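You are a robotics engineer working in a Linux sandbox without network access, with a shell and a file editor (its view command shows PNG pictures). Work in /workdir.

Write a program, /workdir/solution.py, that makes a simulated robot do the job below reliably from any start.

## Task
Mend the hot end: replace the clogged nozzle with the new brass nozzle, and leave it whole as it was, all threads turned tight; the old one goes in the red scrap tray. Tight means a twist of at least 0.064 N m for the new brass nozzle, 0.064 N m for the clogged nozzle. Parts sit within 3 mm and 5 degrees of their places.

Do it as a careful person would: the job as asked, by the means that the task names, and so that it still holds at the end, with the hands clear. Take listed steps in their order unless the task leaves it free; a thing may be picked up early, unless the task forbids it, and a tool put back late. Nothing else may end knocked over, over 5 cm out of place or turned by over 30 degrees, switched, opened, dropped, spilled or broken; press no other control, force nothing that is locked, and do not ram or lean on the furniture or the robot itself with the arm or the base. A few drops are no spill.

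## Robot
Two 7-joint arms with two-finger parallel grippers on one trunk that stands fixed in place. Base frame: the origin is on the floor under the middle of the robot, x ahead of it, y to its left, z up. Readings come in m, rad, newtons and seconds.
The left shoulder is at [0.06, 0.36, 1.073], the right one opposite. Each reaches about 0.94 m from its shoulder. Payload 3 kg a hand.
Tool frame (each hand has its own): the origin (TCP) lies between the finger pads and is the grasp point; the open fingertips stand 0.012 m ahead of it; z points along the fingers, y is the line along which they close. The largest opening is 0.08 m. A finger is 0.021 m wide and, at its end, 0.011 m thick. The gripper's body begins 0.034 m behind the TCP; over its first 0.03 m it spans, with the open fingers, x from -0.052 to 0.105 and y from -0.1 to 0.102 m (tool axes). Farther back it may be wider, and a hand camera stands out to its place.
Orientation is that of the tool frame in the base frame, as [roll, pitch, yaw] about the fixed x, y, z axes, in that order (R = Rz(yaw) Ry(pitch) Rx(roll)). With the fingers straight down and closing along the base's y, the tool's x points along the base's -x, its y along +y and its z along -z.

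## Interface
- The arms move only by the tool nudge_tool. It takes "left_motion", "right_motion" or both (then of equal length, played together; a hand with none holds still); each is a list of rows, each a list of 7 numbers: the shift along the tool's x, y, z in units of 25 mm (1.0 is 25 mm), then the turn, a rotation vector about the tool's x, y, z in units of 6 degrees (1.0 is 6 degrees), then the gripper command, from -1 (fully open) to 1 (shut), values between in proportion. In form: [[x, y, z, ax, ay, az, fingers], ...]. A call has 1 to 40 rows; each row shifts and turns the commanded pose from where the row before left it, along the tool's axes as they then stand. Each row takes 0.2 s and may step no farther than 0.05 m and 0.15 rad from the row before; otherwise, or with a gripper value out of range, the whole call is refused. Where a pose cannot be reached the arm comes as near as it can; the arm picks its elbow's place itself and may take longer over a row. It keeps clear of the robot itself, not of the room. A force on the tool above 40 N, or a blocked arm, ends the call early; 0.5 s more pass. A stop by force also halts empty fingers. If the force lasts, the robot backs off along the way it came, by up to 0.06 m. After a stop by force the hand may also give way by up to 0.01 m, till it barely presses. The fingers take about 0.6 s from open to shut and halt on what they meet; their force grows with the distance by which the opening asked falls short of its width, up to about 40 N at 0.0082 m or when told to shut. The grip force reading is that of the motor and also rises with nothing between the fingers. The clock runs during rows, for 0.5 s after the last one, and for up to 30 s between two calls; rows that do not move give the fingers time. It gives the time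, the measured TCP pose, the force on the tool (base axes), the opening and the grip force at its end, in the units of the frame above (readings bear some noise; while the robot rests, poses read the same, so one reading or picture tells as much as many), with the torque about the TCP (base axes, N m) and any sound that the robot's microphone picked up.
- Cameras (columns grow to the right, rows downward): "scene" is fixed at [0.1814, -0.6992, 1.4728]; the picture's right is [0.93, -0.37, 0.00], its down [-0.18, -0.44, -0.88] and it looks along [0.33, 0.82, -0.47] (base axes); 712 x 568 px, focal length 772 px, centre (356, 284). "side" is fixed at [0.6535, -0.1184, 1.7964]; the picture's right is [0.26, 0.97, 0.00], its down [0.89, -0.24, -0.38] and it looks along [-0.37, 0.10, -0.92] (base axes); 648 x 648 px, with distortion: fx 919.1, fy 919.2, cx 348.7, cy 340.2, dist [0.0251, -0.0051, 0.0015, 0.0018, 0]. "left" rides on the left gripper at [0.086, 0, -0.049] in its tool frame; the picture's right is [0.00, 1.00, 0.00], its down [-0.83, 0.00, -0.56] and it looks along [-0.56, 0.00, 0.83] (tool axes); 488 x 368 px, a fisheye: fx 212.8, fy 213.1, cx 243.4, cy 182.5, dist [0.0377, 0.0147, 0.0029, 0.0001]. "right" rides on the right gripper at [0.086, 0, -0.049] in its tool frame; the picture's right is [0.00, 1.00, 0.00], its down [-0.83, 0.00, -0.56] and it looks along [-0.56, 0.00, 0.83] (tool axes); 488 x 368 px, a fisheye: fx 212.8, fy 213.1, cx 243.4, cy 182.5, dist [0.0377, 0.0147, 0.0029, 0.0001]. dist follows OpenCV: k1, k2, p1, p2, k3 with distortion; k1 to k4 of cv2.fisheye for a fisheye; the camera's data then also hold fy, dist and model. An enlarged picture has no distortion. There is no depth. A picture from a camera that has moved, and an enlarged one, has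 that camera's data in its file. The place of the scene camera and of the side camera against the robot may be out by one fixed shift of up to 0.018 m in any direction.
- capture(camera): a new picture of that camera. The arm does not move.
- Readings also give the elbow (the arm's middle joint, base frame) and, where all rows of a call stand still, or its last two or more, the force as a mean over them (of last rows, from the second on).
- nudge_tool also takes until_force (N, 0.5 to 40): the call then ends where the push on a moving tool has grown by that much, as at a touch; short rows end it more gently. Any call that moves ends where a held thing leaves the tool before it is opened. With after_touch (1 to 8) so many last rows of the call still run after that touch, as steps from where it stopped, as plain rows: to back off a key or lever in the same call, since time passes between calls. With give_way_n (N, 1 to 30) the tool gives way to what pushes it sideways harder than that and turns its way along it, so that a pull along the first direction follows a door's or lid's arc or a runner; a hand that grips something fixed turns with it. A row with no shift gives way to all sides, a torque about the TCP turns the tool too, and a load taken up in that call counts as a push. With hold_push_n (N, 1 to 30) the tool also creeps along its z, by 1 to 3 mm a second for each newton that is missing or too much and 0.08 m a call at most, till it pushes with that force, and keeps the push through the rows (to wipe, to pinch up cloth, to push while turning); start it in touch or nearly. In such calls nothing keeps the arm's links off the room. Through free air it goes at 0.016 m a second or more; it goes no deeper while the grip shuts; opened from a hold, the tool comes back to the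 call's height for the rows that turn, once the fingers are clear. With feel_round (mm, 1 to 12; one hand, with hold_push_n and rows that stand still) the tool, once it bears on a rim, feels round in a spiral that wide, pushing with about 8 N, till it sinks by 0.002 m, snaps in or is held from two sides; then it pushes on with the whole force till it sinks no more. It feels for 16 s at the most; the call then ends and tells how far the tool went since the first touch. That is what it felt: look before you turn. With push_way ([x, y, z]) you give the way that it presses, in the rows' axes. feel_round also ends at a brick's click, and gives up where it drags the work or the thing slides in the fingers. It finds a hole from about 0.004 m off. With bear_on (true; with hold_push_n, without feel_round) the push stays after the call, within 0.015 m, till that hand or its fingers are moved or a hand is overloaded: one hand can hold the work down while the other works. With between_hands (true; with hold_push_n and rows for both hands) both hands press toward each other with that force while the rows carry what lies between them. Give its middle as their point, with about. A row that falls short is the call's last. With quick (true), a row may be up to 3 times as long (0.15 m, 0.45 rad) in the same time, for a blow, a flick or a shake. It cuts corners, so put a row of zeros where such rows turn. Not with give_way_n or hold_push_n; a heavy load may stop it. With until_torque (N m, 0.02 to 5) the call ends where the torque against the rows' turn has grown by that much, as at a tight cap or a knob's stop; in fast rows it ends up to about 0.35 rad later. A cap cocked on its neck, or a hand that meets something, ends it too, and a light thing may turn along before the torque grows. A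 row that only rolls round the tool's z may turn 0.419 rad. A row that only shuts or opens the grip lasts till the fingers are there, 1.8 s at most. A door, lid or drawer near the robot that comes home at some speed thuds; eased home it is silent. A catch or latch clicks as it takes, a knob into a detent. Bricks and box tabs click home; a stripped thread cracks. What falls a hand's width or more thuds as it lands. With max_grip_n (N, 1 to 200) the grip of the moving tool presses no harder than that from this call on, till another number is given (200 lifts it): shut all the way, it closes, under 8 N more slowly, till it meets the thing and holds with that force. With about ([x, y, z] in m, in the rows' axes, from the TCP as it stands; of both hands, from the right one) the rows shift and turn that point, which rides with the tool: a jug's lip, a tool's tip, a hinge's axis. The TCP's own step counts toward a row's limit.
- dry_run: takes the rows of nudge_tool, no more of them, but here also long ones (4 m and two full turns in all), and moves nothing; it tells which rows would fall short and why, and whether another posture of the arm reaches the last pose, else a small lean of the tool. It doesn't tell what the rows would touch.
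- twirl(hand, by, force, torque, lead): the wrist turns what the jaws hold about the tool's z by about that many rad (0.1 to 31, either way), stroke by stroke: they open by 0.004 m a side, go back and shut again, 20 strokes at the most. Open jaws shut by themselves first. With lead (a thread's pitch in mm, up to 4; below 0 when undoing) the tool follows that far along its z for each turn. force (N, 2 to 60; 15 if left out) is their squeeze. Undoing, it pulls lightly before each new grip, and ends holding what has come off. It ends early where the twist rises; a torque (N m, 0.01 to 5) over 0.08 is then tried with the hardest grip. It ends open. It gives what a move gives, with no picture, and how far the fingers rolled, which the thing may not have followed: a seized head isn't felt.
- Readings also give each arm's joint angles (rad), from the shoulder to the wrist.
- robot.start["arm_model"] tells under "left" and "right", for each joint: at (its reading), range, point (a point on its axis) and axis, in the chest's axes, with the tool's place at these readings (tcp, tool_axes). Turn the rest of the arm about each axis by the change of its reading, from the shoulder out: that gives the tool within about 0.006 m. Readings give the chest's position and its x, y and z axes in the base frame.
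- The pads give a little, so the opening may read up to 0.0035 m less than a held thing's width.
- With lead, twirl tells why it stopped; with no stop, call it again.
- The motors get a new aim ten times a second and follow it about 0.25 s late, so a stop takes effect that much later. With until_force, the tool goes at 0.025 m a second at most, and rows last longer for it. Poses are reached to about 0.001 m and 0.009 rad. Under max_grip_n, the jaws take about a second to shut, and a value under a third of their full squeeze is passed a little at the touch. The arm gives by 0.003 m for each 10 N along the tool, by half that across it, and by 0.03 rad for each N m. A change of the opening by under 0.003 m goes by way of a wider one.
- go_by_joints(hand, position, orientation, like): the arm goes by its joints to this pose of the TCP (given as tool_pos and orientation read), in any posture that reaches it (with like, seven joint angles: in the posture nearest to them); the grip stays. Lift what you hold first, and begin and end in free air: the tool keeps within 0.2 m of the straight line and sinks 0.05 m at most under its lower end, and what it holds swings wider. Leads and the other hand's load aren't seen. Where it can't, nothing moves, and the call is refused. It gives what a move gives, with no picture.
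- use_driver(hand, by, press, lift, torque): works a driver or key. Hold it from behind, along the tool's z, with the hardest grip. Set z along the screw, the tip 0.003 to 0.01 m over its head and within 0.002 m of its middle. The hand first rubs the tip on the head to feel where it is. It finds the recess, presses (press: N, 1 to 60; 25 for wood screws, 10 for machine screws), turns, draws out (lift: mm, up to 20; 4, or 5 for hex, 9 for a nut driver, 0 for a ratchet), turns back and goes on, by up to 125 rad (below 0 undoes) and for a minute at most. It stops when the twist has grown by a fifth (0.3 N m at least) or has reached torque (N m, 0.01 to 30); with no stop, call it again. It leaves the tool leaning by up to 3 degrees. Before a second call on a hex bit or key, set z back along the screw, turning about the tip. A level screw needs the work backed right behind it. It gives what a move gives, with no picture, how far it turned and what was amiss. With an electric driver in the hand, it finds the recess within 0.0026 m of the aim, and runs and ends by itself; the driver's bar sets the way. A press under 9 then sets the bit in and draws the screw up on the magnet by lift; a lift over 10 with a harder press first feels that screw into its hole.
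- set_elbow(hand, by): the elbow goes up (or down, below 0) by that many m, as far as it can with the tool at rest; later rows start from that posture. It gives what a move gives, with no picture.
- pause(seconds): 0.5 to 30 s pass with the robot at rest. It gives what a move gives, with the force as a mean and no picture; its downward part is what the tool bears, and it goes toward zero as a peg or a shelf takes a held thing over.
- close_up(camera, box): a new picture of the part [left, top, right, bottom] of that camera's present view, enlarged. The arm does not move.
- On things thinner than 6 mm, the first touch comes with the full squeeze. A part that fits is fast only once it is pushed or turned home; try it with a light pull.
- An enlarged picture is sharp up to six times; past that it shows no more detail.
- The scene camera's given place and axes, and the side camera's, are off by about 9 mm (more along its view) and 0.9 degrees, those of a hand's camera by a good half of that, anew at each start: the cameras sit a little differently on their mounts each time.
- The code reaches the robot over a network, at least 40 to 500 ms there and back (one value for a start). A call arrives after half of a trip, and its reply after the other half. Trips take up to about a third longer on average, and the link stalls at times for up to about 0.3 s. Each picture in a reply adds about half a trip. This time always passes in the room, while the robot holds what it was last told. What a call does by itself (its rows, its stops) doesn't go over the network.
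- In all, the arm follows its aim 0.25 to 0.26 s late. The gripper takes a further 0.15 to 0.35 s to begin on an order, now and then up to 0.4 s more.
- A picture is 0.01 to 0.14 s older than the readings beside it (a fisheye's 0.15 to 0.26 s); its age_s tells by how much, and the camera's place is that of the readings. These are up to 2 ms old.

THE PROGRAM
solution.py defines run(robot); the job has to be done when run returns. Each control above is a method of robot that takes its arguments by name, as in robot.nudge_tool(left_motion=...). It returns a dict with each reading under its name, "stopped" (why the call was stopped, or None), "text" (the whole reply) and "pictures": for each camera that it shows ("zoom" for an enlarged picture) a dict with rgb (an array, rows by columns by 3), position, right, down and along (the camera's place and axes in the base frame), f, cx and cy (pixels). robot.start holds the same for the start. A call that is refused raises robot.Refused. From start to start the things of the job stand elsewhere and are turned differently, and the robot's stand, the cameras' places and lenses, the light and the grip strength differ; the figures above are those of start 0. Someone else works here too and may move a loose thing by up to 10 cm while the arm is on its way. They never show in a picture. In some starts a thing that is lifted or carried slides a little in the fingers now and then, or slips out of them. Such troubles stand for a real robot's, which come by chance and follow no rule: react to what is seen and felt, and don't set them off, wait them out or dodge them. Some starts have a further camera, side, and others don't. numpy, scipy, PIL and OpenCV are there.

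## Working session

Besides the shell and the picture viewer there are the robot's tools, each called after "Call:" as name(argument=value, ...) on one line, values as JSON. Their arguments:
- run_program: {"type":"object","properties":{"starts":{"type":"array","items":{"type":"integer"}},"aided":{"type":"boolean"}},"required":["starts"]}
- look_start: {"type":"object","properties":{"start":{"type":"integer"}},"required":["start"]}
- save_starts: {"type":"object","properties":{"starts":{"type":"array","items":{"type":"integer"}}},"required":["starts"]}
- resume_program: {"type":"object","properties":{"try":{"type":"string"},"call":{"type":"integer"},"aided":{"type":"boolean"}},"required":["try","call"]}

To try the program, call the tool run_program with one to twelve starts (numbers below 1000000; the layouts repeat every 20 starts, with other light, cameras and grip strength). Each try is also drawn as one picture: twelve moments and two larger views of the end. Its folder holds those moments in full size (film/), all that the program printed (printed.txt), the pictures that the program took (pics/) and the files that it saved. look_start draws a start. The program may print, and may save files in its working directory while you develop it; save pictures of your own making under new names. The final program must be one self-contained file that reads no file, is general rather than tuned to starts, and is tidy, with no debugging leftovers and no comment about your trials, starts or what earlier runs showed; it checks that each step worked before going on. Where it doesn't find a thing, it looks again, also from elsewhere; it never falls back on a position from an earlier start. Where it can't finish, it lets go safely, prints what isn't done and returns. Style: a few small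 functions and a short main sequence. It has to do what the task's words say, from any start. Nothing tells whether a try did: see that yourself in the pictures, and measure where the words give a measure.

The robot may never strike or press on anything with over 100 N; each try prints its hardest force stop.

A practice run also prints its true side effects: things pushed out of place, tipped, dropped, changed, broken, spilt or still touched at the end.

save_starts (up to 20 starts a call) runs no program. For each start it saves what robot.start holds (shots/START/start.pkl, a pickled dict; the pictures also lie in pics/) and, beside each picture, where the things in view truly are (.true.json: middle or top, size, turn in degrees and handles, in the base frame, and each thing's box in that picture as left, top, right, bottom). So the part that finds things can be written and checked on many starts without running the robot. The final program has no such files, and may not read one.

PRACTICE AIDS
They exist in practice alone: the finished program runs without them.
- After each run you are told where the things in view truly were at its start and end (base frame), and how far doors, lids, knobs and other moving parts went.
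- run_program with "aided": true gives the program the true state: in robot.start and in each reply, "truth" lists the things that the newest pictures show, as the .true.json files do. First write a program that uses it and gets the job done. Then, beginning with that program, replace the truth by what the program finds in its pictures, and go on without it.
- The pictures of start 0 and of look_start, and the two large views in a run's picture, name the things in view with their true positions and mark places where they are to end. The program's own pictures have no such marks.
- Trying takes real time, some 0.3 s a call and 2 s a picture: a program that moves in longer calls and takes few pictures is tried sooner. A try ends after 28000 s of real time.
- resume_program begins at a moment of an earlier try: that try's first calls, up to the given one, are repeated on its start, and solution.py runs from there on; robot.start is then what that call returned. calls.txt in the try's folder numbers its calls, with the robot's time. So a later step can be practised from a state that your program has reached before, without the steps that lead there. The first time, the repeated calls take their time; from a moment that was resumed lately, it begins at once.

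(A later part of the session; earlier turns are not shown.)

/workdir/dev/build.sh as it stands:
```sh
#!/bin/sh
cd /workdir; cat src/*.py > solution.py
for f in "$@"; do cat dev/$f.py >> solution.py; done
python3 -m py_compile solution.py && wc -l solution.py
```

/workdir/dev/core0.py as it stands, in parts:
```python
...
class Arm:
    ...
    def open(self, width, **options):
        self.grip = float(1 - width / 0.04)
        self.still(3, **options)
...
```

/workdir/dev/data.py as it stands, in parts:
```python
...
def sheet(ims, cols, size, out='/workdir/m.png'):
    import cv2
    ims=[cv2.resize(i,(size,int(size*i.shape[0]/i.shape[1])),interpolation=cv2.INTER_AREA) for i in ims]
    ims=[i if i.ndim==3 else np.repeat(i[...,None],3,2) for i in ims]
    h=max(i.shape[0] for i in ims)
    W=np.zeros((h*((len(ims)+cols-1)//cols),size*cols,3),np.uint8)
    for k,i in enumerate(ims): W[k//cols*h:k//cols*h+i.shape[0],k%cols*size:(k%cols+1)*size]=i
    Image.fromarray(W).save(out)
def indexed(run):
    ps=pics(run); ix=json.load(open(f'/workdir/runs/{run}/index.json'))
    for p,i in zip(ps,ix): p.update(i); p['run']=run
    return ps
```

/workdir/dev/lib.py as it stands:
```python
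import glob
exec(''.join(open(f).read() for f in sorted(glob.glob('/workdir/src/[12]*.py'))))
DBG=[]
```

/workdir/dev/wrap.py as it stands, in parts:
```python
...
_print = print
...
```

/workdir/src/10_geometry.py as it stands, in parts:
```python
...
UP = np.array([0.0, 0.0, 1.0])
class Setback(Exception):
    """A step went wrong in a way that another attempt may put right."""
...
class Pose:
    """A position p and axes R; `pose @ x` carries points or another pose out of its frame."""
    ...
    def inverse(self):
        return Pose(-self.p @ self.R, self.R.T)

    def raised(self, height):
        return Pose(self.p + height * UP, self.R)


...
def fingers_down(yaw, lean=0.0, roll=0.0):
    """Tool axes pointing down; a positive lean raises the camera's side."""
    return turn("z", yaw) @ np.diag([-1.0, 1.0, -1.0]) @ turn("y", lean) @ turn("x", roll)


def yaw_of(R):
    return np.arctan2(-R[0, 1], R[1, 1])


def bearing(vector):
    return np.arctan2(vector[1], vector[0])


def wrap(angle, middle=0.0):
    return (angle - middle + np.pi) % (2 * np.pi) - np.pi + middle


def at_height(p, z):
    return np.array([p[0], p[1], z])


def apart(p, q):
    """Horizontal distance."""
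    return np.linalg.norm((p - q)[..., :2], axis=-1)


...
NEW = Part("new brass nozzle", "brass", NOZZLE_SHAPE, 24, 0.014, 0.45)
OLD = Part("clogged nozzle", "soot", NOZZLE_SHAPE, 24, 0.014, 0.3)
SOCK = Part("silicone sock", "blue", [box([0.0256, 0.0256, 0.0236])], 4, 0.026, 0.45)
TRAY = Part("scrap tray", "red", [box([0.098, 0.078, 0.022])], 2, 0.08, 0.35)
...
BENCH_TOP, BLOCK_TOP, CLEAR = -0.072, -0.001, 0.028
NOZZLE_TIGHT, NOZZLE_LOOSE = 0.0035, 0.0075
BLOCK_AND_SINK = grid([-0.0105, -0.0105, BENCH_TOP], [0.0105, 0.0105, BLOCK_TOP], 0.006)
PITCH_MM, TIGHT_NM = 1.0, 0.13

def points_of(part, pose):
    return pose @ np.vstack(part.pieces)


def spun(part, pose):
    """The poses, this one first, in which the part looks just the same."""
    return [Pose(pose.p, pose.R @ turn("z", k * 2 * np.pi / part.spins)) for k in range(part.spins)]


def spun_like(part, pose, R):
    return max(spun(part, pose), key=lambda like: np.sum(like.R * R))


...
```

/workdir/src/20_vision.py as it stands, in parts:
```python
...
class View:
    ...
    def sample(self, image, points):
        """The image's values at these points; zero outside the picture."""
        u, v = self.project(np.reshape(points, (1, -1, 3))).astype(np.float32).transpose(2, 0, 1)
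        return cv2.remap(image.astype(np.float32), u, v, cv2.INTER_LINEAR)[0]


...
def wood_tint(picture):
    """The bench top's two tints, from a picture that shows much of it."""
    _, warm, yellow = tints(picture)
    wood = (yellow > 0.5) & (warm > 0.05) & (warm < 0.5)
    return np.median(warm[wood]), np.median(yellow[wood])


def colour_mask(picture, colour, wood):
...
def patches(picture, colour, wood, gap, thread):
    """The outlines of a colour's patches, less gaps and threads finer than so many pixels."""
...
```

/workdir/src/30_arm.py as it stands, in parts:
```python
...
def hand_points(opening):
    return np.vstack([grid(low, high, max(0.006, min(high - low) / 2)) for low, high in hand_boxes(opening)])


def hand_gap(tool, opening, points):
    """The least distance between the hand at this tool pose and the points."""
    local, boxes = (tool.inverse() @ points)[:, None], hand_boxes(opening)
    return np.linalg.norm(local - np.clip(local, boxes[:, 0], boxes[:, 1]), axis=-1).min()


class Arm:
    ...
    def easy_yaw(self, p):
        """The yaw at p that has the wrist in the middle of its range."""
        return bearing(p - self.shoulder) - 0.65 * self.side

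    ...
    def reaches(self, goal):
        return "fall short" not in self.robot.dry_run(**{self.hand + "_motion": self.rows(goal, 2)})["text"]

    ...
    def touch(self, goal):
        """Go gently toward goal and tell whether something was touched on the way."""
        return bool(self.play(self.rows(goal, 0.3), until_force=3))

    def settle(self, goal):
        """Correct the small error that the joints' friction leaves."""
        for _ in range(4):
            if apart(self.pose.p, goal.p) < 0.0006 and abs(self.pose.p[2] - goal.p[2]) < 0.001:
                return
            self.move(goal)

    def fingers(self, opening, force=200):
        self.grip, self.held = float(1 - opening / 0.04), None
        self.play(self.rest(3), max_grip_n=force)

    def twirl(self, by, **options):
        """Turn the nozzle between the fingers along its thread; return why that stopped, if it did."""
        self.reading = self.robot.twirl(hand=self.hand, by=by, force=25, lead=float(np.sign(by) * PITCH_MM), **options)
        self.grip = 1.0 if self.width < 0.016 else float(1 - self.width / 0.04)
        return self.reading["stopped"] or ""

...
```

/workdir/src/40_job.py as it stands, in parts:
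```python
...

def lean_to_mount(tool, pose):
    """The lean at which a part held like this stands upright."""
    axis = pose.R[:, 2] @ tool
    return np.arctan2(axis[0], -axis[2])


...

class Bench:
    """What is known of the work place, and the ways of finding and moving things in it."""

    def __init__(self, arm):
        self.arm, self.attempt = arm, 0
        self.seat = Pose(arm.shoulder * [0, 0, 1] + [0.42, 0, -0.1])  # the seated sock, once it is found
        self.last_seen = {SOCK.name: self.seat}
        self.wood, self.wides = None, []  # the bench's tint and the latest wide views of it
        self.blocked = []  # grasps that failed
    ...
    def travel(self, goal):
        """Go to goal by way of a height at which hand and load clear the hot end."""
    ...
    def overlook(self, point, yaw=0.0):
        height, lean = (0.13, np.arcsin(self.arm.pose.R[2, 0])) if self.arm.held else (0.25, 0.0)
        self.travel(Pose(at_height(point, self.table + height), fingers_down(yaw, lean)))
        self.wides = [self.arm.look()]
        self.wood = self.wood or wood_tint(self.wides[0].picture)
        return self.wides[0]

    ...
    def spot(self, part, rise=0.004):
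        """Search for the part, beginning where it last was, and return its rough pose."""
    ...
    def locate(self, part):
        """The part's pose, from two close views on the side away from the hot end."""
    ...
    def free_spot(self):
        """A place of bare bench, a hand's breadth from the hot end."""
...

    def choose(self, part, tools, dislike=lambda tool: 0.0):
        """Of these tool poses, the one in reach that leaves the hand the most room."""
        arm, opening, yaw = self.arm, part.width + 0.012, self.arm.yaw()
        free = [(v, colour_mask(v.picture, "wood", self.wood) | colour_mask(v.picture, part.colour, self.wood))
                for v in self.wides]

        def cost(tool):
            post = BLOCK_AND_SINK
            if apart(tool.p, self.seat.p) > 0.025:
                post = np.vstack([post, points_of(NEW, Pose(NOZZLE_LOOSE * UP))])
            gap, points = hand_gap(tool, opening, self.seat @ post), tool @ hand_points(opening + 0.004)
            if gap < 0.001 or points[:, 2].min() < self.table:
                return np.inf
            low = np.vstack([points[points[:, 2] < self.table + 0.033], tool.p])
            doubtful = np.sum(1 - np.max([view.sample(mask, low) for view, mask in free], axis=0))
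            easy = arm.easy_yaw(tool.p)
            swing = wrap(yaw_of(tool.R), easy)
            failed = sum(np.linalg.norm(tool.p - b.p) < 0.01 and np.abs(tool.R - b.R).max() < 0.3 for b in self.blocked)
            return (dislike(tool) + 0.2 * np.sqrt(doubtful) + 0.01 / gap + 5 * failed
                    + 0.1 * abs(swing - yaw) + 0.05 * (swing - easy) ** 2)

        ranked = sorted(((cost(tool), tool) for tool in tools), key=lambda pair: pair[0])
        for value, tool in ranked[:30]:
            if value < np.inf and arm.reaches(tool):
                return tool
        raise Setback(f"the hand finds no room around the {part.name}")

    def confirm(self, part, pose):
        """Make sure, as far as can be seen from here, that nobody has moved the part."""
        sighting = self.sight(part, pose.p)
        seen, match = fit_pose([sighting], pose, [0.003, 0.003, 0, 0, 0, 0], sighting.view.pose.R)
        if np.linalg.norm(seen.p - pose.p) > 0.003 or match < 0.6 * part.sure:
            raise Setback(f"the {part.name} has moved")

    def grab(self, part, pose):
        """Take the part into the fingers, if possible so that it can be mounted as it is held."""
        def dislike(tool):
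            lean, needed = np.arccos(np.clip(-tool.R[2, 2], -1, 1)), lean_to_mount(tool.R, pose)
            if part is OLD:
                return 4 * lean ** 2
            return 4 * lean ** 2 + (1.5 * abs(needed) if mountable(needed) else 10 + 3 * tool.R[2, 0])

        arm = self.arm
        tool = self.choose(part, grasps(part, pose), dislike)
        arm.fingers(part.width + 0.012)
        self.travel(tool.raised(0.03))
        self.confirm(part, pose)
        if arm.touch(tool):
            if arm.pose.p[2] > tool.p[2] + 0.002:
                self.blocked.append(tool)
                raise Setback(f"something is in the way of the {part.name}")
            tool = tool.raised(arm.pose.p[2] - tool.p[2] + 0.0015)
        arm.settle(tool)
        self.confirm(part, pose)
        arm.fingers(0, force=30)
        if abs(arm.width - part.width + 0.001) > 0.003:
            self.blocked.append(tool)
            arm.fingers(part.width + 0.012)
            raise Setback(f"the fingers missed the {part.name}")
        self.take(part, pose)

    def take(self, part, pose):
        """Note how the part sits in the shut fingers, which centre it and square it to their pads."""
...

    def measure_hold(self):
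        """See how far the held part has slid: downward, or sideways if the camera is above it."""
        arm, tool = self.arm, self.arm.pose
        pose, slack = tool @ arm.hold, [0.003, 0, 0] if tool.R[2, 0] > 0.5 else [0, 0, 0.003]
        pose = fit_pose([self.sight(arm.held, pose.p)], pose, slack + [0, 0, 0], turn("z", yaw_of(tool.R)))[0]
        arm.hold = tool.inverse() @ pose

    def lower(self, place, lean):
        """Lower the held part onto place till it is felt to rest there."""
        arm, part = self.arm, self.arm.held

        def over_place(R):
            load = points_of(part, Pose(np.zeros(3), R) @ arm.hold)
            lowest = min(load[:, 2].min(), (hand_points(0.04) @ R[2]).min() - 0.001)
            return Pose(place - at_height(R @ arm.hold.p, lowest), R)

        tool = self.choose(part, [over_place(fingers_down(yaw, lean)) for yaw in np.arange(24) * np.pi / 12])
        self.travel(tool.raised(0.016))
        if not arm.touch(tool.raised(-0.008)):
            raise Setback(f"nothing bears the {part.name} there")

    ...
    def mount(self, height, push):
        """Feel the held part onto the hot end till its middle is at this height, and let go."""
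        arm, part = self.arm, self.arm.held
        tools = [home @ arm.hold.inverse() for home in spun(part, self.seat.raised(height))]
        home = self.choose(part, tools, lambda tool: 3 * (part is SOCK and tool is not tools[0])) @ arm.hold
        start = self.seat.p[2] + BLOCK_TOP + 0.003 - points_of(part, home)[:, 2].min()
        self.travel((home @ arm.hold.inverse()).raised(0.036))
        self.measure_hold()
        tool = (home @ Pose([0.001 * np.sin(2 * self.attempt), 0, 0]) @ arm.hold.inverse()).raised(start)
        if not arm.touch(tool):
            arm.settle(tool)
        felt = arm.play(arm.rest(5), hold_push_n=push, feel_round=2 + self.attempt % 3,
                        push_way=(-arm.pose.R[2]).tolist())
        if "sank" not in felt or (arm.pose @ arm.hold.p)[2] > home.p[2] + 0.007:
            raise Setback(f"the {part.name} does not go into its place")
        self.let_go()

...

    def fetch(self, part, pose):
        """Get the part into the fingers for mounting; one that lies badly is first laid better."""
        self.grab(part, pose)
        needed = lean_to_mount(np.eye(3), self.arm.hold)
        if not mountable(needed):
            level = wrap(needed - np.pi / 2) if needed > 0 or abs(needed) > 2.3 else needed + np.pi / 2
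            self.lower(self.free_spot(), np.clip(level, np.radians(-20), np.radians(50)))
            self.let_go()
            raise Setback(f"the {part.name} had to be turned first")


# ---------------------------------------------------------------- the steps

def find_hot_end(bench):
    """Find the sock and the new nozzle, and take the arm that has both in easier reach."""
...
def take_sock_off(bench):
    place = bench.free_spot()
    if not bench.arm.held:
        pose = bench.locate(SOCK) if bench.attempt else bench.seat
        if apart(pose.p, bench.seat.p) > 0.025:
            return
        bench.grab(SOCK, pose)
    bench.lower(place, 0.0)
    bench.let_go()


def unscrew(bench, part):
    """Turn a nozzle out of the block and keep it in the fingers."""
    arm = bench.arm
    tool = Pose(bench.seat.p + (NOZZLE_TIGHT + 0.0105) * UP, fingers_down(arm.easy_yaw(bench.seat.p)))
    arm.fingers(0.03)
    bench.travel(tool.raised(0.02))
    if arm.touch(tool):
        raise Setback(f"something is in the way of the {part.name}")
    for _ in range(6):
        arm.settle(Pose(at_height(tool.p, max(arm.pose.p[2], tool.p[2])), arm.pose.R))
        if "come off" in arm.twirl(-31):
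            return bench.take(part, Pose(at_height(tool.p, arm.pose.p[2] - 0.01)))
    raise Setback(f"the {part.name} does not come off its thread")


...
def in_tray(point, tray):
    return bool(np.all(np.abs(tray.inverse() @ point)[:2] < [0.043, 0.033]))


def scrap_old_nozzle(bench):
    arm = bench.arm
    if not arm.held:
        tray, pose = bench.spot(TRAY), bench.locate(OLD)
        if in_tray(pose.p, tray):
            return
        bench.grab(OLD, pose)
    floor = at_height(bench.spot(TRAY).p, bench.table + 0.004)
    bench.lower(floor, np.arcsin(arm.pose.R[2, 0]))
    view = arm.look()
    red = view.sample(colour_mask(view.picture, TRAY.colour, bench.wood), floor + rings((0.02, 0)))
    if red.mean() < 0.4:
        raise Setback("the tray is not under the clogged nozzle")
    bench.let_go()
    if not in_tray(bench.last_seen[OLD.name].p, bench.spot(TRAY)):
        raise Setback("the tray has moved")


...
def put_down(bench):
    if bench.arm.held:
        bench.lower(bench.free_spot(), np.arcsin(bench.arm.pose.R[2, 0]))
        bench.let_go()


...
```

```bash
cd /workdir; python3 - <<'EOF'
p='src/40_job.py'; s=open(p).read()
a=s.index("def lean_to_mount"); b=s.index("class Bench")
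s=s[:a]+'''def lean_to_mount(R):
    """The hand's lean at which a part with the axes R in the tool frame stands upright."""
    return np.arctan2(R[0, 2], -R[2, 2])


def square(part, R):
    """Whether a part with the axes R in the tool frame has its sides flat against the pads."""
    return abs(R[1, 2]) < 0.15 and abs(wrap(part.spins * np.arctan2(R[1, 0], R[1, 1]))) < 0.15 * part.spins


def mountable(part, R):
    return square(part, R) and np.radians(-42) < lean_to_mount(R) < np.radians(94)


def tip_reach(lean):
    """How far the fingertips reach below the TCP."""
    return 0.012 * abs(np.cos(lean)) + 0.0105 * abs(np.sin(lean))


def grasps(part, pose):
    """Ways to pinch a resting part; those are liked best that let it be mounted as it is held."""
    axis, points = pose.R[:, 2], points_of(part, pose)
    first = yaw_of(pose.R) if abs(axis[2]) > 0.9 else bearing(axis)
    for yaw, lean in itertools.product(first + YAWS, np.radians(np.arange(-30, 41, 10))):
        R = fingers_down(yaw, lean)
        held, width = R.T @ pose.R, np.ptp(points @ R[:, 1])
        if part is not OLD and mountable(part, held):
            needed = lean_to_mount(held)
            p, dislike = pose.p + axis * (tip_reach(needed) - 0.0055), 1.5 * abs(needed)
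        else:
            p, dislike = pose.p + UP * (tip_reach(lean) - 0.0055), 10 + 3 * lean if square(part, held) else 14
        p[2] = max(p[2], points[:, 2].min() + tip_reach(lean) + 0.002)
        yield Option(Pose(p, R), round(width + MARGIN, 3), dislike + 4 * lean ** 2 + 200 * width)


'''+s[b:]
s=s.replace('''

def lean_to_mount''','''YAWS = np.arange(24) * np.pi / 12
MARGIN = 0.012  # by which open fingers stand wider than a part

Option = namedtuple("Option", "tool opening dislike")


def lean_to_mount''',1)
s=s.replace('''        height, lean = (0.13, np.arcsin(self.arm.pose.R[2, 0])) if self.arm.held else (0.25, 0.0)
        self.travel(Pose(at_height(point, self.table + height), fingers_down(yaw, lean)))
''','''        self.travel(Pose(at_height(point, self.table + (0.13 if self.arm.held else 0.25)), fingers_down(yaw)))
''')
a=s.index("    def choose"); b=s.index("    def confirm")
s=s[:a]+'''    def choose(self, part, options):
        """Of these options, the one in reach that is liked best and leaves the hand the most room."""
        arm, yaw = self.arm, self.arm.yaw()
        free = [(v, colour_mask(v.picture, "wood", self.wood) | colour_mask(v.picture, part.colour, self.wood))
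                for v in self.wides]

        def cost(tool, opening, dislike):
            post = BLOCK_AND_SINK
            if apart(tool.p, self.seat.p) > 0.025:
                post = np.vstack([post, points_of(NEW, Pose(NOZZLE_LOOSE * UP))])
            gap, points = hand_gap(tool, opening, self.seat @ post), tool @ hand_points(opening + 0.004)
            if gap < 0.001 or points[:, 2].min() < self.table:
                return np.inf
            low = np.vstack([points[points[:, 2] < self.table + 0.033], tool.p])
            doubtful = np.sum(1 - np.max([view.sample(mask, low) for view, mask in free], axis=0))
            easy = arm.easy_yaw(tool.p)
            swing = wrap(yaw_of(tool.R), easy)
            failed = sum(np.linalg.norm(tool.p - b.p) < 0.01 and np.abs(tool.R - b.R).max() < 0.3 for b in self.blocked)
            return (dislike + 0.2 * np.sqrt(doubtful) + 0.01 / gap + 5 * failed
                    + 0.1 * abs(swing - yaw) + 0.05 * (swing - easy) ** 2)

        for value, option in sorted(((cost(*o), o) for o in options), key=lambda pair: pair[0])[:40]:
            if value < np.inf and arm.reaches(option.tool):
                return option
        raise Setback(f"the hand finds no room around the {part.name}")

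'''+s[b:]
a=s.index("    def grab"); b=s.index("    def measure_hold")
s=s[:a]+'''    def grab(self, part, pose):
        arm = self.arm
        tool, opening, _ = self.choose(part, grasps(part, pose))
        arm.fingers(opening)
        self.travel(tool.raised(0.03))
        self.confirm(part, pose)
        self.blocked.append(tool)
        if arm.touch(tool):
            if arm.pose.p[2] > tool.p[2] + 0.002:
                raise Setback(f"something is in the way of the {part.name}")
            tool = tool.raised(arm.pose.p[2] - tool.p[2] + 0.0015)
        arm.settle(tool)
        self.confirm(part, pose)
        arm.fingers(0, force=30)
        if not part.width - 0.004 < arm.width < opening - MARGIN + 0.002:
            arm.fingers(opening)
            raise Setback(f"the fingers missed the {part.name}")
        self.blocked.pop()
        self.take(part, pose)

    def take(self, part, pose):
        """Note how the part sits in the shut fingers, which centre it and square it to their pads."""
        seen = self.arm.pose.inverse() @ pose
        R = fingers_down(0, lean_to_mount(seen.R)).T if square(part, seen.R) else seen.R
        self.arm.held, self.arm.hold = part, spun_like(part, Pose(seen.p * [1, 0, 1], R), seen.R)
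        self.last_seen.pop(part.name, None)

'''+s[b:]
a=s.index("    def lower"); b=s.index("        start = self.seat.p[2] + BLOCK_TOP")
s=s[:a]+'''    def lower(self, place, lean=0.0):
        """Lower the held part onto place till it is felt to rest there."""
        arm, part = self.arm, self.arm.held

        def over_place(R):
            load = points_of(part, Pose(np.zeros(3), R) @ arm.hold)
            lowest = min(load[:, 2].min(), (hand_points(0.04) @ R[2]).min() - 0.001)
            return Option(Pose(place - at_height(R @ arm.hold.p, lowest), R), round(arm.width + MARGIN, 3), 0)

        tool = self.choose(part, [over_place(fingers_down(yaw, lean)) for yaw in YAWS]).tool
        self.travel(tool.raised(0.016))
        if not arm.touch(tool.raised(-0.008)):
            raise Setback(f"nothing bears the {part.name} there")

    def let_go(self):
        arm = self.arm
        self.last_seen[arm.held.name] = arm.pose @ arm.hold
        arm.fingers(arm.width + MARGIN)

    def mount(self, height, push):
        """Feel the held part onto the hot end till its middle is at this height, and let go."""
        arm, part = self.arm, self.arm.held
        options = [Option(home @ arm.hold.inverse(), part.width + MARGIN, 3 if k and part is SOCK else 0)
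                   for k, home in enumerate(spun(part, self.seat.raised(height)))]
        home = self.choose(part, options).tool @ arm.hold
'''+s[b:]
a=s.index("    def fetch"); b=s.index("# ---------------------------------------------------------------- the steps")
s=s[:a]+'''    def fetch(self, part, pose):
        """Get the part into the fingers for mounting; one that lies badly is first laid better."""
        self.grab(part, pose)
        if mountable(part, self.arm.hold.R):
            return
        lean, needed = np.arcsin(self.arm.pose.R[2, 0]), lean_to_mount(self.arm.hold.R)
        if square(part, self.arm.hold.R):
            lean = wrap(needed - np.pi / 2) if needed > 0 or abs(needed) > 2.3 else needed + np.pi / 2
        self.lower(self.free_spot(), np.clip(lean, np.radians(-20), np.radians(40)))
        self.let_go()
        raise Setback(f"the {part.name} had to be laid better first")


'''+s[b:]
s=s.replace("bench.lower(place, 0.0)","bench.lower(place)")
s=s.replace("bench.lower(floor, np.arcsin(arm.pose.R[2, 0]))","bench.lower(floor)")
s=s.replace("bench.lower(bench.free_spot(), np.arcsin(bench.arm.pose.R[2, 0]))","bench.lower(bench.free_spot())")
s=s.replace('''    for _ in range(6):
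        arm.settle(Pose(tight.p + max(height, 0) * UP, arm.pose.R))
        stopped = arm.twirl(31, torque=TIGHT_NM)
''','''    for torque in TIGHTENING_NM:
        arm.settle(Pose(tight.p + max(height, 0) * UP, arm.pose.R))
        stopped = arm.twirl(31, torque=torque)
''')
s=s.replace('''        tray, pose = bench.spot(TRAY), bench.locate(OLD)
        if in_tray(pose.p, tray):
            return
        bench.grab(OLD, pose)
''','''        tray = bench.spot(TRAY)
        pose = bench.locate(OLD)
        if in_tray(pose.p, tray):
            return
        bench.grab(OLD, pose)
''')
open(p,'w').write(s)
p='src/10_geometry.py'; s=open(p).read()
s=s.replace("PITCH_MM, TIGHT_NM = 1.0, 0.13","PITCH_MM = 1.0\n# the twist asked for, call by call: weak fingers slip before the first; all are well over the 0.064 N m needed\nTIGHTENING_NM = (0.13, 0.13, 0.13, 0.11, 0.1, 0.09, 0.09)")
open(p,'w').write(s)
EOF
cat > dev/drop.py <<'EOF'

# ======== development: let parts fall mid-carry
RNG, PLAN = None, None
_travel = Bench.travel
def _dropping(self, goal):
    global RNG, PLAN
    arm = self.arm
    if RNG is None:
        RNG = np.random.default_rng(int(abs(arm.robot.start['left_tool_pos'][0] * 1e4 + arm.robot.start['right_tool_pos'][1] * 1e7)) + SALT)
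        PLAN = list(DROPS)
    if arm.held and PLAN and arm.held.name == PLAN[0].name and apart(goal.p, arm.pose.p) > 0.04:
        PLAN.pop(0)
        t = RNG.uniform(0.1, 0.9); start = arm.pose
        lean = RNG.uniform(*LEAN)
        _travel(self, Pose(at_height(start.p + t * (goal.p - start.p), self.table + 0.125), fingers_down(yaw_of(start.R), lean)))
        part = arm.held; arm.fingers(0.04); _print('DROPPED', part.name, t, lean)
        raise Setback(f'test drop of {part.name}')
    return _travel(self, goal)
Bench.travel = _dropping
SALT, LEAN = 0, (-0.5, 0.9)
DROPS = [SOCK, OLD, NEW, SOCK]
EOF
dev/build.sh wrap drop
```

```text
963 solution.py
```

Call:
run_program(starts=[16,17,18,3], aided=true)

```text
start 16: the program ran to its end; ended at 270 s after 215 calls; force stops 0; side effects: he sock on the floor; picture: runs/022_start16/film.png
truly, at the start (base frame, m): new brass nozzle middle [0.534, 0.048, 0.913], turned -37.0 degrees; silicone sock middle [0.485, -0.04, 0.972], turned -90.0 degrees; clogged nozzle middle [0.485, -0.04, 0.976], turned -90.0 degrees; scrap top [0.554, -0.1, 0.904], turned -108.0 degrees; nozzle holder middle [0.475, 0.095, 0.907], turned -90.0 degrees; sanding block middle [0.685, 0.165, 0.914], turned -18.0 degrees; red scrap tray middle [0.554, -0.1, 0.911], turned -108.0 degrees; printed box cover middle [0.69, 0.04, 0.907], turned -99.0 degrees; sponge middle [0.71, 0.275, 0.916]; filament end middle [0.65, 0.335, 0.901], turned -90.0 degrees; printed test pin middle [0.82, 0.135, 0.925], turned -90.0 degrees; peeled brim middle [0.785, 0.026, 0.9], turned 40.0 degrees; sample tray middle [0.91, -0.14, 0.914], turned -90.0 degrees; printed fit gauge middle [0.85, 0.2, 0.914], turned -70.0 degrees
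truly, at the end (base frame, m): new brass nozzle middle [0.534, 0.048, 0.913], turned -37.0 degrees; silicone sock middle [0.134, -0.454, 0.013], turned -172.0 degrees; clogged nozzle middle [0.485, -0.04, 0.976], turned -90.0 degrees; scrap top [0.554, -0.1, 0.904], turned -108.0 degrees; printed box cover middle [0.69, 0.04, 0.907], turned -99.0 degrees; sanding block middle [0.685, 0.165, 0.914], turned -18.0 degrees; nozzle holder middle [0.475, 0.095, 0.907], turned -90.0 degrees; red scrap tray middle [0.554, -0.1, 0.911], turned -108.0 degrees; peeled brim middle [0.785, 0.026, 0.9], turned 40.0 degrees; printed test pin middle [0.82, 0.135, 0.925], turned -90.0 degrees; sponge middle [0.71, 0.275, 0.916]; printed fit gauge middle [0.85, 0.2, 0.914], turned -70.0 degrees; soaking tub middle [0.96, 0.08, 0.938], turned -90.0 degrees
                                                                                                                                                                                                                                                                                                                                                                                                                                                                                                                                                                                                                                                                                                                                                                                                                                                                                                                                                                                                                                                                                                                                                                                                                                                                                                                                                                                                                                                                                                                                                                                                          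                                                                                                                                                                                                                                                                                                                                                 
EVENTS 48:Setback: test drop of silicone sock ; 66:Setback: the silicone sock is nowhere to be seen ; 85:Setback: the silicone sock is nowhere to be seen ; 104:Setback: the silicone sock is nowhere to be seen ; 122:Setback: the silicone sock is nowhere to be seen ; 141:Setback: the silicone sock is nowhere to be seen ; 159:Setback: the silicone sock is nowhere to be seen ; 178:Setback: the silicone sock is nowhere to be seen ; 196:Setback: the silicone sock is nowhere to be seen ; 214:Setback: the silicone sock is nowhere to be seen ; 215:Not done: take sock off, unscrew old nozzle, scrap old nozzle, screw i

start 17: the program ran to its end; ended at 697 s after 298 calls; force stops 0; side effects: none; picture: runs/022_start17/film.png
truly, at the start (base frame, m): new brass nozzle middle [0.263, 0.043, 0.913], turned 71.0 degrees; silicone sock middle [0.335, 0.01, 0.972], turned -90.0 degrees; clogged nozzle middle [0.335, 0.01, 0.976], turned -90.0 degrees; scrap top [0.317, -0.081, 0.904], turned 171.0 degrees; sanding block middle [0.535, 0.215, 0.914], turned -18.0 degrees; sponge middle [0.56, 0.325, 0.916]; printed test pin middle [0.67, 0.185, 0.925], turned -90.0 degrees; filament end middle [0.5, 0.385, 0.901], turned -90.0 degrees; printed box cover middle [0.54, 0.09, 0.907], turned -99.0 degrees; printed fit gauge middle [0.7, 0.25, 0.914], turned -70.0 degrees; nozzle holder middle [0.325, 0.145, 0.907], turned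 -90.0 degrees; peeled brim middle [0.635, 0.076, 0.9], turned 40.0 degrees; bed glue tin middle [0.72, 0.36, 0.91], turned -114.0 degrees; spare build plate middle [0.59, 0.49, 0.902], turned -83.0 degrees; felt dauber middle [0.735, 0.45, 0.935], turned -90.0 degrees; glue tin lid middle [0.79, 0.3, 0.904], turned -90.0 degrees
truly, at the end (base frame, m): new brass nozzle middle [0.292, 0.027, 0.907], turned -64.0 degrees; silicone sock middle [0.397, 0.01, 0.912], turned -90.0 degrees; clogged nozzle middle [0.319, -0.087, 0.911], turned 165.0 degrees; scrap top [0.316, -0.084, 0.904], turned 170.0 degrees; red scrap tray middle [0.316, -0.084, 0.911], turned 170.0 degrees; nozzle holder middle [0.325, 0.145, 0.907], turned -90.0 degrees; printed box cover middle [0.54, 0.09, 0.907], turned -99.0 degrees; sanding block middle [0.535, 0.215, 0.914], turned -18.0 degrees; sponge middle [0.56, 0.325, 0.916]; spare build plate middle [0.59, 0.49, 0.902], turned -83.0 degrees
                                                                                                                                                                                                                                                                                                                                                                                                                                                                                                                                                                                                                                                                                                                                                                                                                                                                                                                                                                                                                                                                                                                                                                                                                                                                                                                                                                                                                                                            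                                                                                                                                                                                                                                                                                                                                                                                                                                             
EVENTS 55:Setback: test drop of silicone sock ; 78:Setback: test drop of clogged nozzle ; 136:Setback: test drop of new brass nozzle ; 154:Setback: the new brass nozzle has moved ; 171:Setback: something is in the way of the new brass nozzle ; 189:Setback: the new brass nozzle has moved ; 206:Setback: something is in the way of the new brass nozzle ; 223:Setback: the new brass nozzle has moved ; 240:Setback: something is in the way of the new brass nozzle ; 260:Setback: the new brass nozzle has moved ; 277:Setback: something is in the way of the new brass nozzle ; 296:Setback: the new brass nozzle has moved ; 298:Not done: screw in new nozzle, put sock back

start 18: the program ran to its end; ended at 660 s after 285 calls; force stops 0; side effects: he clogged was dropped, not set down; picture: runs/022_start18/film.png
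truly, at the start (base frame, m): new brass nozzle middle [0.459, 0.128, 0.913], turned 4.0 degrees; silicone sock middle [0.385, 0.06, 0.972], turned -90.0 degrees; clogged nozzle middle [0.385, 0.06, 0.976], turned -90.0 degrees; scrap top [0.471, 0.011, 0.904], turned 47.0 degrees; sanding block middle [0.585, 0.265, 0.914], turned -18.0 degrees; sponge middle [0.61, 0.375, 0.916]; nozzle holder middle [0.375, 0.195, 0.907], turned -90.0 degrees; filament end middle [0.55, 0.435, 0.901], turned -90.0 degrees; printed box cover middle [0.59, 0.14, 0.907], turned -99.0 degrees; sample tray middle [0.81, -0.04, 0.914], turned -90.0 degrees; red scrap tray middle [0.471, 0.011, 0.911], turned 47.0 degrees; printed test pin middle [0.72, 0.235, 0.925], turned -90.0 degrees; printed fit gauge middle [0.75, 0.3, 0.914], turned -70.0 degrees; spare build plate middle [0.64, 0.54, 0.902], turned -83.0 degrees; sample gear middle [0.91, -0.09, 0.91], turned -90.0 degrees; peeled brim middle [0.685, 0.126, 0.9], turned 40.0 degrees
truly, at the end (base frame, m): new brass nozzle middle [0.442, 0.049, 0.907], turned -36.0 degrees; silicone sock middle [0.37, -0.087, 0.913], turned -124.0 degrees; clogged nozzle middle [0.472, 0.0, 0.911], turned -23.0 degrees; scrap top [0.472, 0.01, 0.904], turned 47.0 degrees; red scrap tray middle [0.472, 0.01, 0.911], turned 47.0 degrees; nozzle holder middle [0.375, 0.195, 0.907], turned -90.0 degrees; printed box cover middle [0.59, 0.14, 0.907], turned -99.0 degrees; sanding block middle [0.585, 0.265, 0.914], turned -18.0 degrees; peeled brim middle [0.685, 0.126, 0.9], turned 40.0 degrees; printed test pin middle [0.72, 0.235, 0.925], turned -90.0 degrees
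                                                                                                                                                                                                                                                                                                                                                                                                                                                                                                                                                                                                                                                                                                                                                                                                                                                                                                                                                                                                                                                                                                                                                                                                                                                                                                                                                          
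EVENTS 46:Setback: test drop of silicone sock ; 67:Setback: test drop of clogged nozzle ; 75:Setback: the clogged nozzle is not where it was ; 87:Setback: two views of the clogged nozzle disagree ; 99:Setback: two views of the clogged nozzle disagree ; 107:Setback: the clogged nozzle is not where it was ; 119:Setback: two views of the clogged nozzle disagree ; 131:Setback: two views of the clogged nozzle disagree ; 139:Setback: the clogged nozzle is not where it was ; 151:Setback: two views of the clogged nozzle disagree ; 163:Setback: two views of the clogged nozzle disagree ; 185:Setback: test drop of new brass nozzle ; 199:Setback: the new brass nozzle has moved ; 209:Setback: two views of the new brass nozzle disagree ; 218:Setback: two views of the new brass nozzle disagree ; 232:Setback: the new brass nozzle is not where it was ; 242:Setback: two views of the new brass nozzle disagree ; 251:Setback: two views of the new brass nozzle disagree ; 265:Setback: the new brass nozzle has moved ; 275:Setback: two views of the new brass nozzle disagree ; 284:Setback: two views of the new brass nozzle disagree ; 285:Not done: scrap old nozzle, screw in new nozzle, put sock back

start 3: the program ran to its end; ended at 973 s after 515 calls; force stops 0; side effects: he clogged was dropped, not set down; picture: runs/022_start3/film.png
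truly, at the start (base frame, m): new brass nozzle middle [0.379, 0.249, 0.913], turned 97.0 degrees; silicone sock middle [0.435, 0.06, 0.972], turned -90.0 degrees; clogged nozzle middle [0.435, 0.06, 0.976], turned -90.0 degrees; scrap top [0.435, -0.09, 0.904], turned -90.0 degrees; sanding block middle [0.635, 0.265, 0.914], turned -18.0 degrees; sponge middle [0.66, 0.375, 0.916]; filament end middle [0.6, 0.435, 0.901], turned -90.0 degrees; printed test pin middle [0.77, 0.235, 0.925], turned -90.0 degrees; printed box cover middle [0.64, 0.14, 0.907], turned -99.0 degrees; printed fit gauge middle [0.8, 0.3, 0.914], turned -70.0 degrees; nozzle holder middle [0.425, 0.195, 0.907], turned -90.0 degrees; bed glue tin middle [0.82, 0.41, 0.91], turned -114.0 degrees; red scrap tray middle [0.435, -0.09, 0.911], turned -90.0 degrees; peeled brim middle [0.735, 0.126, 0.9], turned 40.0 degrees; spare build plate middle [0.69, 0.54, 0.902], turned -83.0 degrees; felt dauber middle [0.835, 0.5, 0.935], turned -90.0 degrees
truly, at the end (base frame, m): new brass nozzle middle [0.435, 0.06, 0.976], turned 104.0 degrees; silicone sock middle [0.508, -0.019, 0.912], turned -75.0 degrees; clogged nozzle middle [0.45, -0.111, 0.911], turned 28.0 degrees; scrap top [0.435, -0.09, 0.904], turned -90.0 degrees; red scrap tray middle [0.435, -0.09, 0.911], turned -90.0 degrees; printed box cover middle [0.64, 0.14, 0.907], turned -99.0 degrees; nozzle holder middle [0.425, 0.195, 0.907], turned -90.0 degrees; peeled brim middle [0.735, 0.126, 0.9], turned 40.0 degrees; sanding block middle [0.635, 0.265, 0.914], turned -18.0 degrees; printed test pin middle [0.77, 0.235, 0.925], turned -90.0 degrees; filament end middle [0.6, 0.435, 0.901], turned -90.0 degrees; sample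 tray middle [0.86, -0.04, 0.914], turned -90.0 degrees
                                                                                                                                                                                                                                                                                                                                                                                                                                                                                                                                                                                                                                                                                                                                                                                                                                                                                                                                                                                                                                                                                                                                                                                                                                                                         
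EVENTS 49:Setback: test drop of silicone sock ; 73:Setback: test drop of clogged nozzle ; 86:Setback: two views of the clogged nozzle disagree ; 98:Setback: two views of the clogged nozzle disagree ; 110:Setback: two views of the clogged nozzle disagree ; 122:Setback: two views of the clogged nozzle disagree ; 134:Setback: two views of the clogged nozzle disagree ; 146:Setback: two views of the clogged nozzle disagree ; 158:Setback: two views of the clogged nozzle disagree ; 170:Setback: two views of the clogged nozzle disagree ; 182:Setback: two views of the clogged nozzle disagree ; 204:Setback: test drop of new brass nozzle ; 269:Setback: test drop of silicone sock ; 294:Setback: the silicone sock had to be laid better first ; 321:Setback: the silicone sock had to be laid better first ; 351:Setback: the silicone sock had to be laid better first ; 378:Setback: the silicone sock had to be laid better first ; 405:Setback: the silicone sock had to be laid better first ; 433:Setback: the silicone sock had to be laid better first ; 460:Setback: the silicone sock had to be laid better first ; 486:Setback: the silicone sock had to be laid better first ; 513:Setback: the silicone sock had to be laid better first ; 515:Not done: scrap old nozzle, put sock back
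```

```bash
cd /workdir; cut -c1-200 runs/022_start3/printed.txt | grep -a -A62 "DROPPED sil" | tail -62 | grep -v "^ *[0-9]* dry"; grep -a -B3 -A1 DROPPED runs/022_start16/printed.txt | cut -c1-200
```

```text
Setback: test drop of silicone sock
270  594.4 nudge [0.5336 0.0585 1.1488] yaw -0 lean 0 w 0.0403  
      [272] rest1 silicone sock q 0.96 [0.6304 0.0574 0.9105] tilt 0 head 145 yaw -0.3 err [ 1.4 -1.6 -1.5] (true tilt 180 yaw -90.0)
273  599.6 nudge [0.6296 0.0572 1.0132] yaw 142 lean -0 w 0.0403  
276  603.0 nudge [0.631  0.058  1.0122] yaw -138 lean 0 w 0.0403  
      [278] rest2 silicone sock q 0.85 [0.6295 0.0583 0.9117] tilt 0 head -37 yaw -0.4 err [ 0.5 -0.7 -0.3] (true tilt 180 yaw -90.0)
      [278] fit silicone sock q 0.85 [0.6295 0.0583 0.9117] tilt 180 head 137 yaw 179.6 err [ 0.5 -0.7 -0.3] (true tilt 180 yaw -90.0)
280  605.0 nudge [0.631  0.058  1.0121] yaw -138 lean 0 w 0.0377 {'max_grip_n': 200} 
281  609.9 nudge [0.6297 0.0581 1.012 ] yaw 90 lean -10 w 0.0377  
282  611.3 nudge [0.6301 0.0576 0.9509] yaw 89 lean -10 w 0.0377  
      [283] fit silicone sock q 0.91 [0.6295 0.058  0.9114] tilt 180 head 137 yaw -90.4 err [ 0.5 -1.  -0.6] (true tilt 180 yaw -90.0)
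284  613.2 nudge [0.6294 0.0582 0.9193] yaw 89 lean -10 w 0.0377 {'until_force': 3} 
      [285] fit silicone sock q 0.83 [0.6292 0.058  0.9114] tilt 180 head 137 yaw -90.4 err [ 0.2 -1.  -0.6] (true tilt 180 yaw -90.0)
286  615.0 nudge [0.6294 0.0583 0.9196] yaw 90 lean -10 w 0.0252 {'max_grip_n': 30} 
287  617.2 nudge [0.628  0.0596 1.0204] yaw 90 lean -10 w 0.0252  hold [ 1.4 -0.   7.8] true [ 0.7 -0.   6.4] tilt 180 
288  620.9 nudge [0.437  0.0596 1.028 ] yaw 0 lean 0 w 0.0252  hold [ 1.4 -0.   7.8] true [ 1.  -0.6  7. ] tilt 170 
291  626.5 nudge [0.3514 0.145  1.0212] yaw 120 lean 40 w 0.0252  hold [ 1.4 -0.   7.8] true [ 0.1 -0.6  9.5] tilt 131 
292  628.4 nudge [0.3528 0.1455 0.9382] yaw 120 lean 40 w 0.0252  hold [ 1.4 -0.   7.8] true [ 0.3 -0.   9.6] tilt 132 
293  629.8 nudge [0.3525 0.1451 0.9244] yaw 120 lean 40 w 0.0252 {'until_force': 3} hold [ 1.4 -0.   7.8] true [1.3 0.  9.4] tilt 132 stopped in row 3 (right hand): the force on the tool changed by as
294  631.4 nudge [0.3525 0.1451 0.9244] yaw 120 lean 40 w 0.0375 {'max_grip_n': 200} 
Setback: the silicone sock had to be laid better first
295  633.5 nudge [0.3517 0.1441 1.0158] yaw 120 lean 40 w 0.0375  
296  638.9 nudge [0.3573 0.1416 1.1494] yaw 0 lean -0 w 0.0375  
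      [298] rest1 silicone sock q 0.98 [0.364  0.1267 0.9103] tilt 0 head -179 yaw 29.9 err [ 1.  -1.3 -1.7] (true tilt 180 yaw -60.0)
299  644.6 nudge [0.3618 0.1255 1.0114] yaw 164 lean -0 w 0.0375  
302  648.0 nudge [0.3647 0.1265 1.0116] yaw -116 lean 0 w 0.0375  
      [304] rest2 silicone sock q 0.94 [0.3632 0.1273 0.9119] tilt 0 head 27 yaw 29.8 err [ 0.2 -0.7 -0.1] (true tilt 180 yaw -60.0)
      [304] fit silicone sock q 0.94 [0.3632 0.1273 0.9119] tilt 180 head -153 yaw -150.2 err [ 0.2 -0.7 -0.1] (true tilt 180 yaw -60.0)
306  649.8 nudge [0.3646 0.1265 1.0115] yaw -116 lean 0 w 0.0375 {'max_grip_n': 200} 
307  658.4 nudge [0.3648 0.1262 1.0105] yaw -39 lean -9 w 0.0375  
308  659.9 nudge [0.3652 0.1264 1.0112] yaw -60 lean -10 w 0.0375  
309  661.3 nudge [0.363 0.127 0.95 ] yaw -60 lean -10 w 0.0375  
      [310] fit silicone sock q 0.95 [0.3631 0.1277 0.9116] tilt 180 head -153 yaw 119.8 err [ 0.1 -0.3 -0.4] (true tilt 180 yaw -60.0)
311  663.1 nudge [0.363  0.1271 0.9197] yaw -60 lean -10 w 0.0375 {'until_force': 3} 
      [312] fit silicone sock q 0.96 [0.3633 0.1273 0.912 ] tilt 180 head -153 yaw 119.8 err [ 0.3 -0.7 -0. ] (true tilt 180 yaw -60.0)
313  665.1 nudge [0.3626 0.1272 0.9198] yaw -60 lean -10 w 0.0256 {'max_grip_n': 30} 
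314  667.2 nudge [0.3639 0.1257 1.0206] yaw -60 lean -10 w 0.0256  hold [1.2 0.  7.8] true [1.6 0.2 7.4] tilt 180 
315  670.2 nudge [0.4344 0.0618 1.0294] yaw 0 lean -0 w 0.0256  hold [1.2 0.  7.8] true [1.4 0.2 7.4] tilt 170 
318  678.1 nudge [ 0.3512 -0.0189  1.0224] yaw -150 lean 40 w 0.0256  hold [1.2 0.  7.8] true [2.2 0.4 7.5] tilt 130 
319  679.7 nudge [ 0.3516 -0.0186  0.9383] yaw -150 lean 40 w 0.0256  hold [1.2 0.  7.8] true [ 2.2 -0.4  7.5] tilt 130 
320  681.2 nudge [ 0.3509 -0.0184  0.9225] yaw -150 lean 40 w 0.0256 {'until_force': 3} hold [1.2 0.  7.8] true [ 1.8 -0.4  7.4] tilt 129 stopped in row 3 (right hand): the force on the tool changed b
321  682.8 nudge [ 0.3509 -0.0184  0.9225] yaw -150 lean 40 w 0.0375 {'max_grip_n': 200} 
Setback: the silicone sock had to be laid better first
322  684.9 nudge [ 0.3502 -0.0206  1.0128] yaw -150 lean 40 w 0.0375  
323  692.7 nudge [ 0.357  -0.0133  1.1505] yaw -0 lean -0 w 0.0375  
      [325] rest1 silicone sock q 0.98 [ 0.3705 -0.0091  0.9096] tilt 0 head -133 yaw 30.3 err [ 1.5 -1.1 -2.4] (true tilt 180 yaw -150.0)
326  694.7 nudge [ 0.3693 -0.0075  1.0107] yaw -9 lean 0 w 0.0375  
329  698.0 nudge [ 0.3711 -0.0113  1.0123] yaw 71 lean -0 w 0.0375  
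      [331] rest2 silicone sock q 0.91 [ 0.3695 -0.0084  0.9113] tilt 0 head -166 yaw 30.2 err [ 0.5 -0.4 -0.7] (true tilt 180 yaw -150.0)
      [331] fit silicone sock q 0.91 [ 0.3695 -0.0084  0.9113] tilt 180 head 14 yaw -149.9 err [ 0.5 -0.4 -0.7] (true tilt 180 yaw -150.0)
333  699.9 nudge [ 0.3711 -0.0112  1.0123] yaw 71 lean -0 w 0.0375 {'max_grip_n': 200} 
334  702.2 nudge [ 0.3699 -0.0077  1.0122] yaw 30 lean -10 w 0.0375  
335  703.6 nudge [ 0.3683 -0.0091  0.9497] yaw 30 lean -10 w 0.0375  
      [336] fit silicone sock q 0.98 [ 0.3695 -0.0083  0.9114] tilt 180 head 14 yaw -59.9 err [ 0.5 -0.3 -0.6] (true tilt 180 yaw -150.0)
337  705.4 nudge [ 0.3687 -0.0069  0.9198] yaw 31 lean -10 w 0.0375 {'until_force': 3} 
338  706.6 nudge [ 0.3704 -0.0084  0.9199] yaw 30 lean -10 w 0.0375  
339  707.7 nudge [ 0.3704 -0.0084  0.9188] yaw 30 lean -10 w 0.0375  
340  708.9 nudge [ 0.3692 -0.0095  0.92  ] yaw 30 lean -10 w 0.0375  
341  710.0 nudge [ 0.3696 -0.0085  0.9191] yaw 31 lean -10 w 0.0375  
      [342] fit silicone sock q 0.97 [ 0.3694 -0.0081  0.9114] tilt 180 head 14 yaw -59.9 err [ 0.4 -0.1 -0.6] (true tilt 180 yaw -150.0)
343  711.9 nudge [ 0.3696 -0.0085  0.9191] yaw 31 lean -10 w 0.0254 {'max_grip_n': 30} 
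344  714.0 nudge [ 0.369  -0.0083  1.0203] yaw 30 lean -10 w 0.0254  hold [1.3 0.  7.7] true [ 1.7 -0.6  8.1] tilt 179 
 46   74.6 nudge [ 0.4843 -0.0399  1.0213] yaw -0 lean 0 w 0.0256  hold [-0.4 -0.   5.8] true [-0.7 -0.1  5.3] tilt 0 heard: pop
 47   77.2 nudge [ 0.4723 -0.0585  1.0242] yaw 0 lean 47 w 0.0256  hold [-0.4 -0.   5.8] true [-0.8 -0.5  5.3] tilt 47 
 48   79.0 nudge [ 0.4723 -0.0586  1.0243] yaw 0 lean 47 w 0.0404 {'max_grip_n': 200} heard: thud
DROPPED silicone sock 0.19762499662037217 0.8306699673773676
Setback: test drop of silicone sock
```

```bash
cd /workdir; cat > dev/show.py <<'EOF'
import sys
from data import *
from lib import *
run,lo,hi=sys.argv[1],int(sys.argv[2]),int(sys.argv[3]); colour=sys.argv[4]; only=sys.argv[5] if len(sys.argv)>5 else ''
ps=indexed(run); wood=wood_tint([p for p in ps if 'zoom' not in p['file'] and p['call']<30][-1]); ims=[]
for p in ps:
    if lo<=p['call']<=hi and only in p['file']:
        im=p['rgb'].copy(); g=9 if 'zoom' in p['file'] else 3
        cv2.drawContours(im,patches(p,colour,wood,g,g),-1,(0,255,255),1); cv2.putText(im,f"{p['call']} {p['why'][-3]}",(5,25),0,0.8,(255,255,255),2); ims.append(im)
sheet(ims,min(5,len(ims)),320 if len(ims)>4 else 400)
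EOF
cd dev; python3 show.py 022_start3 270 321 blue zoom
```

```text
(no output)
```

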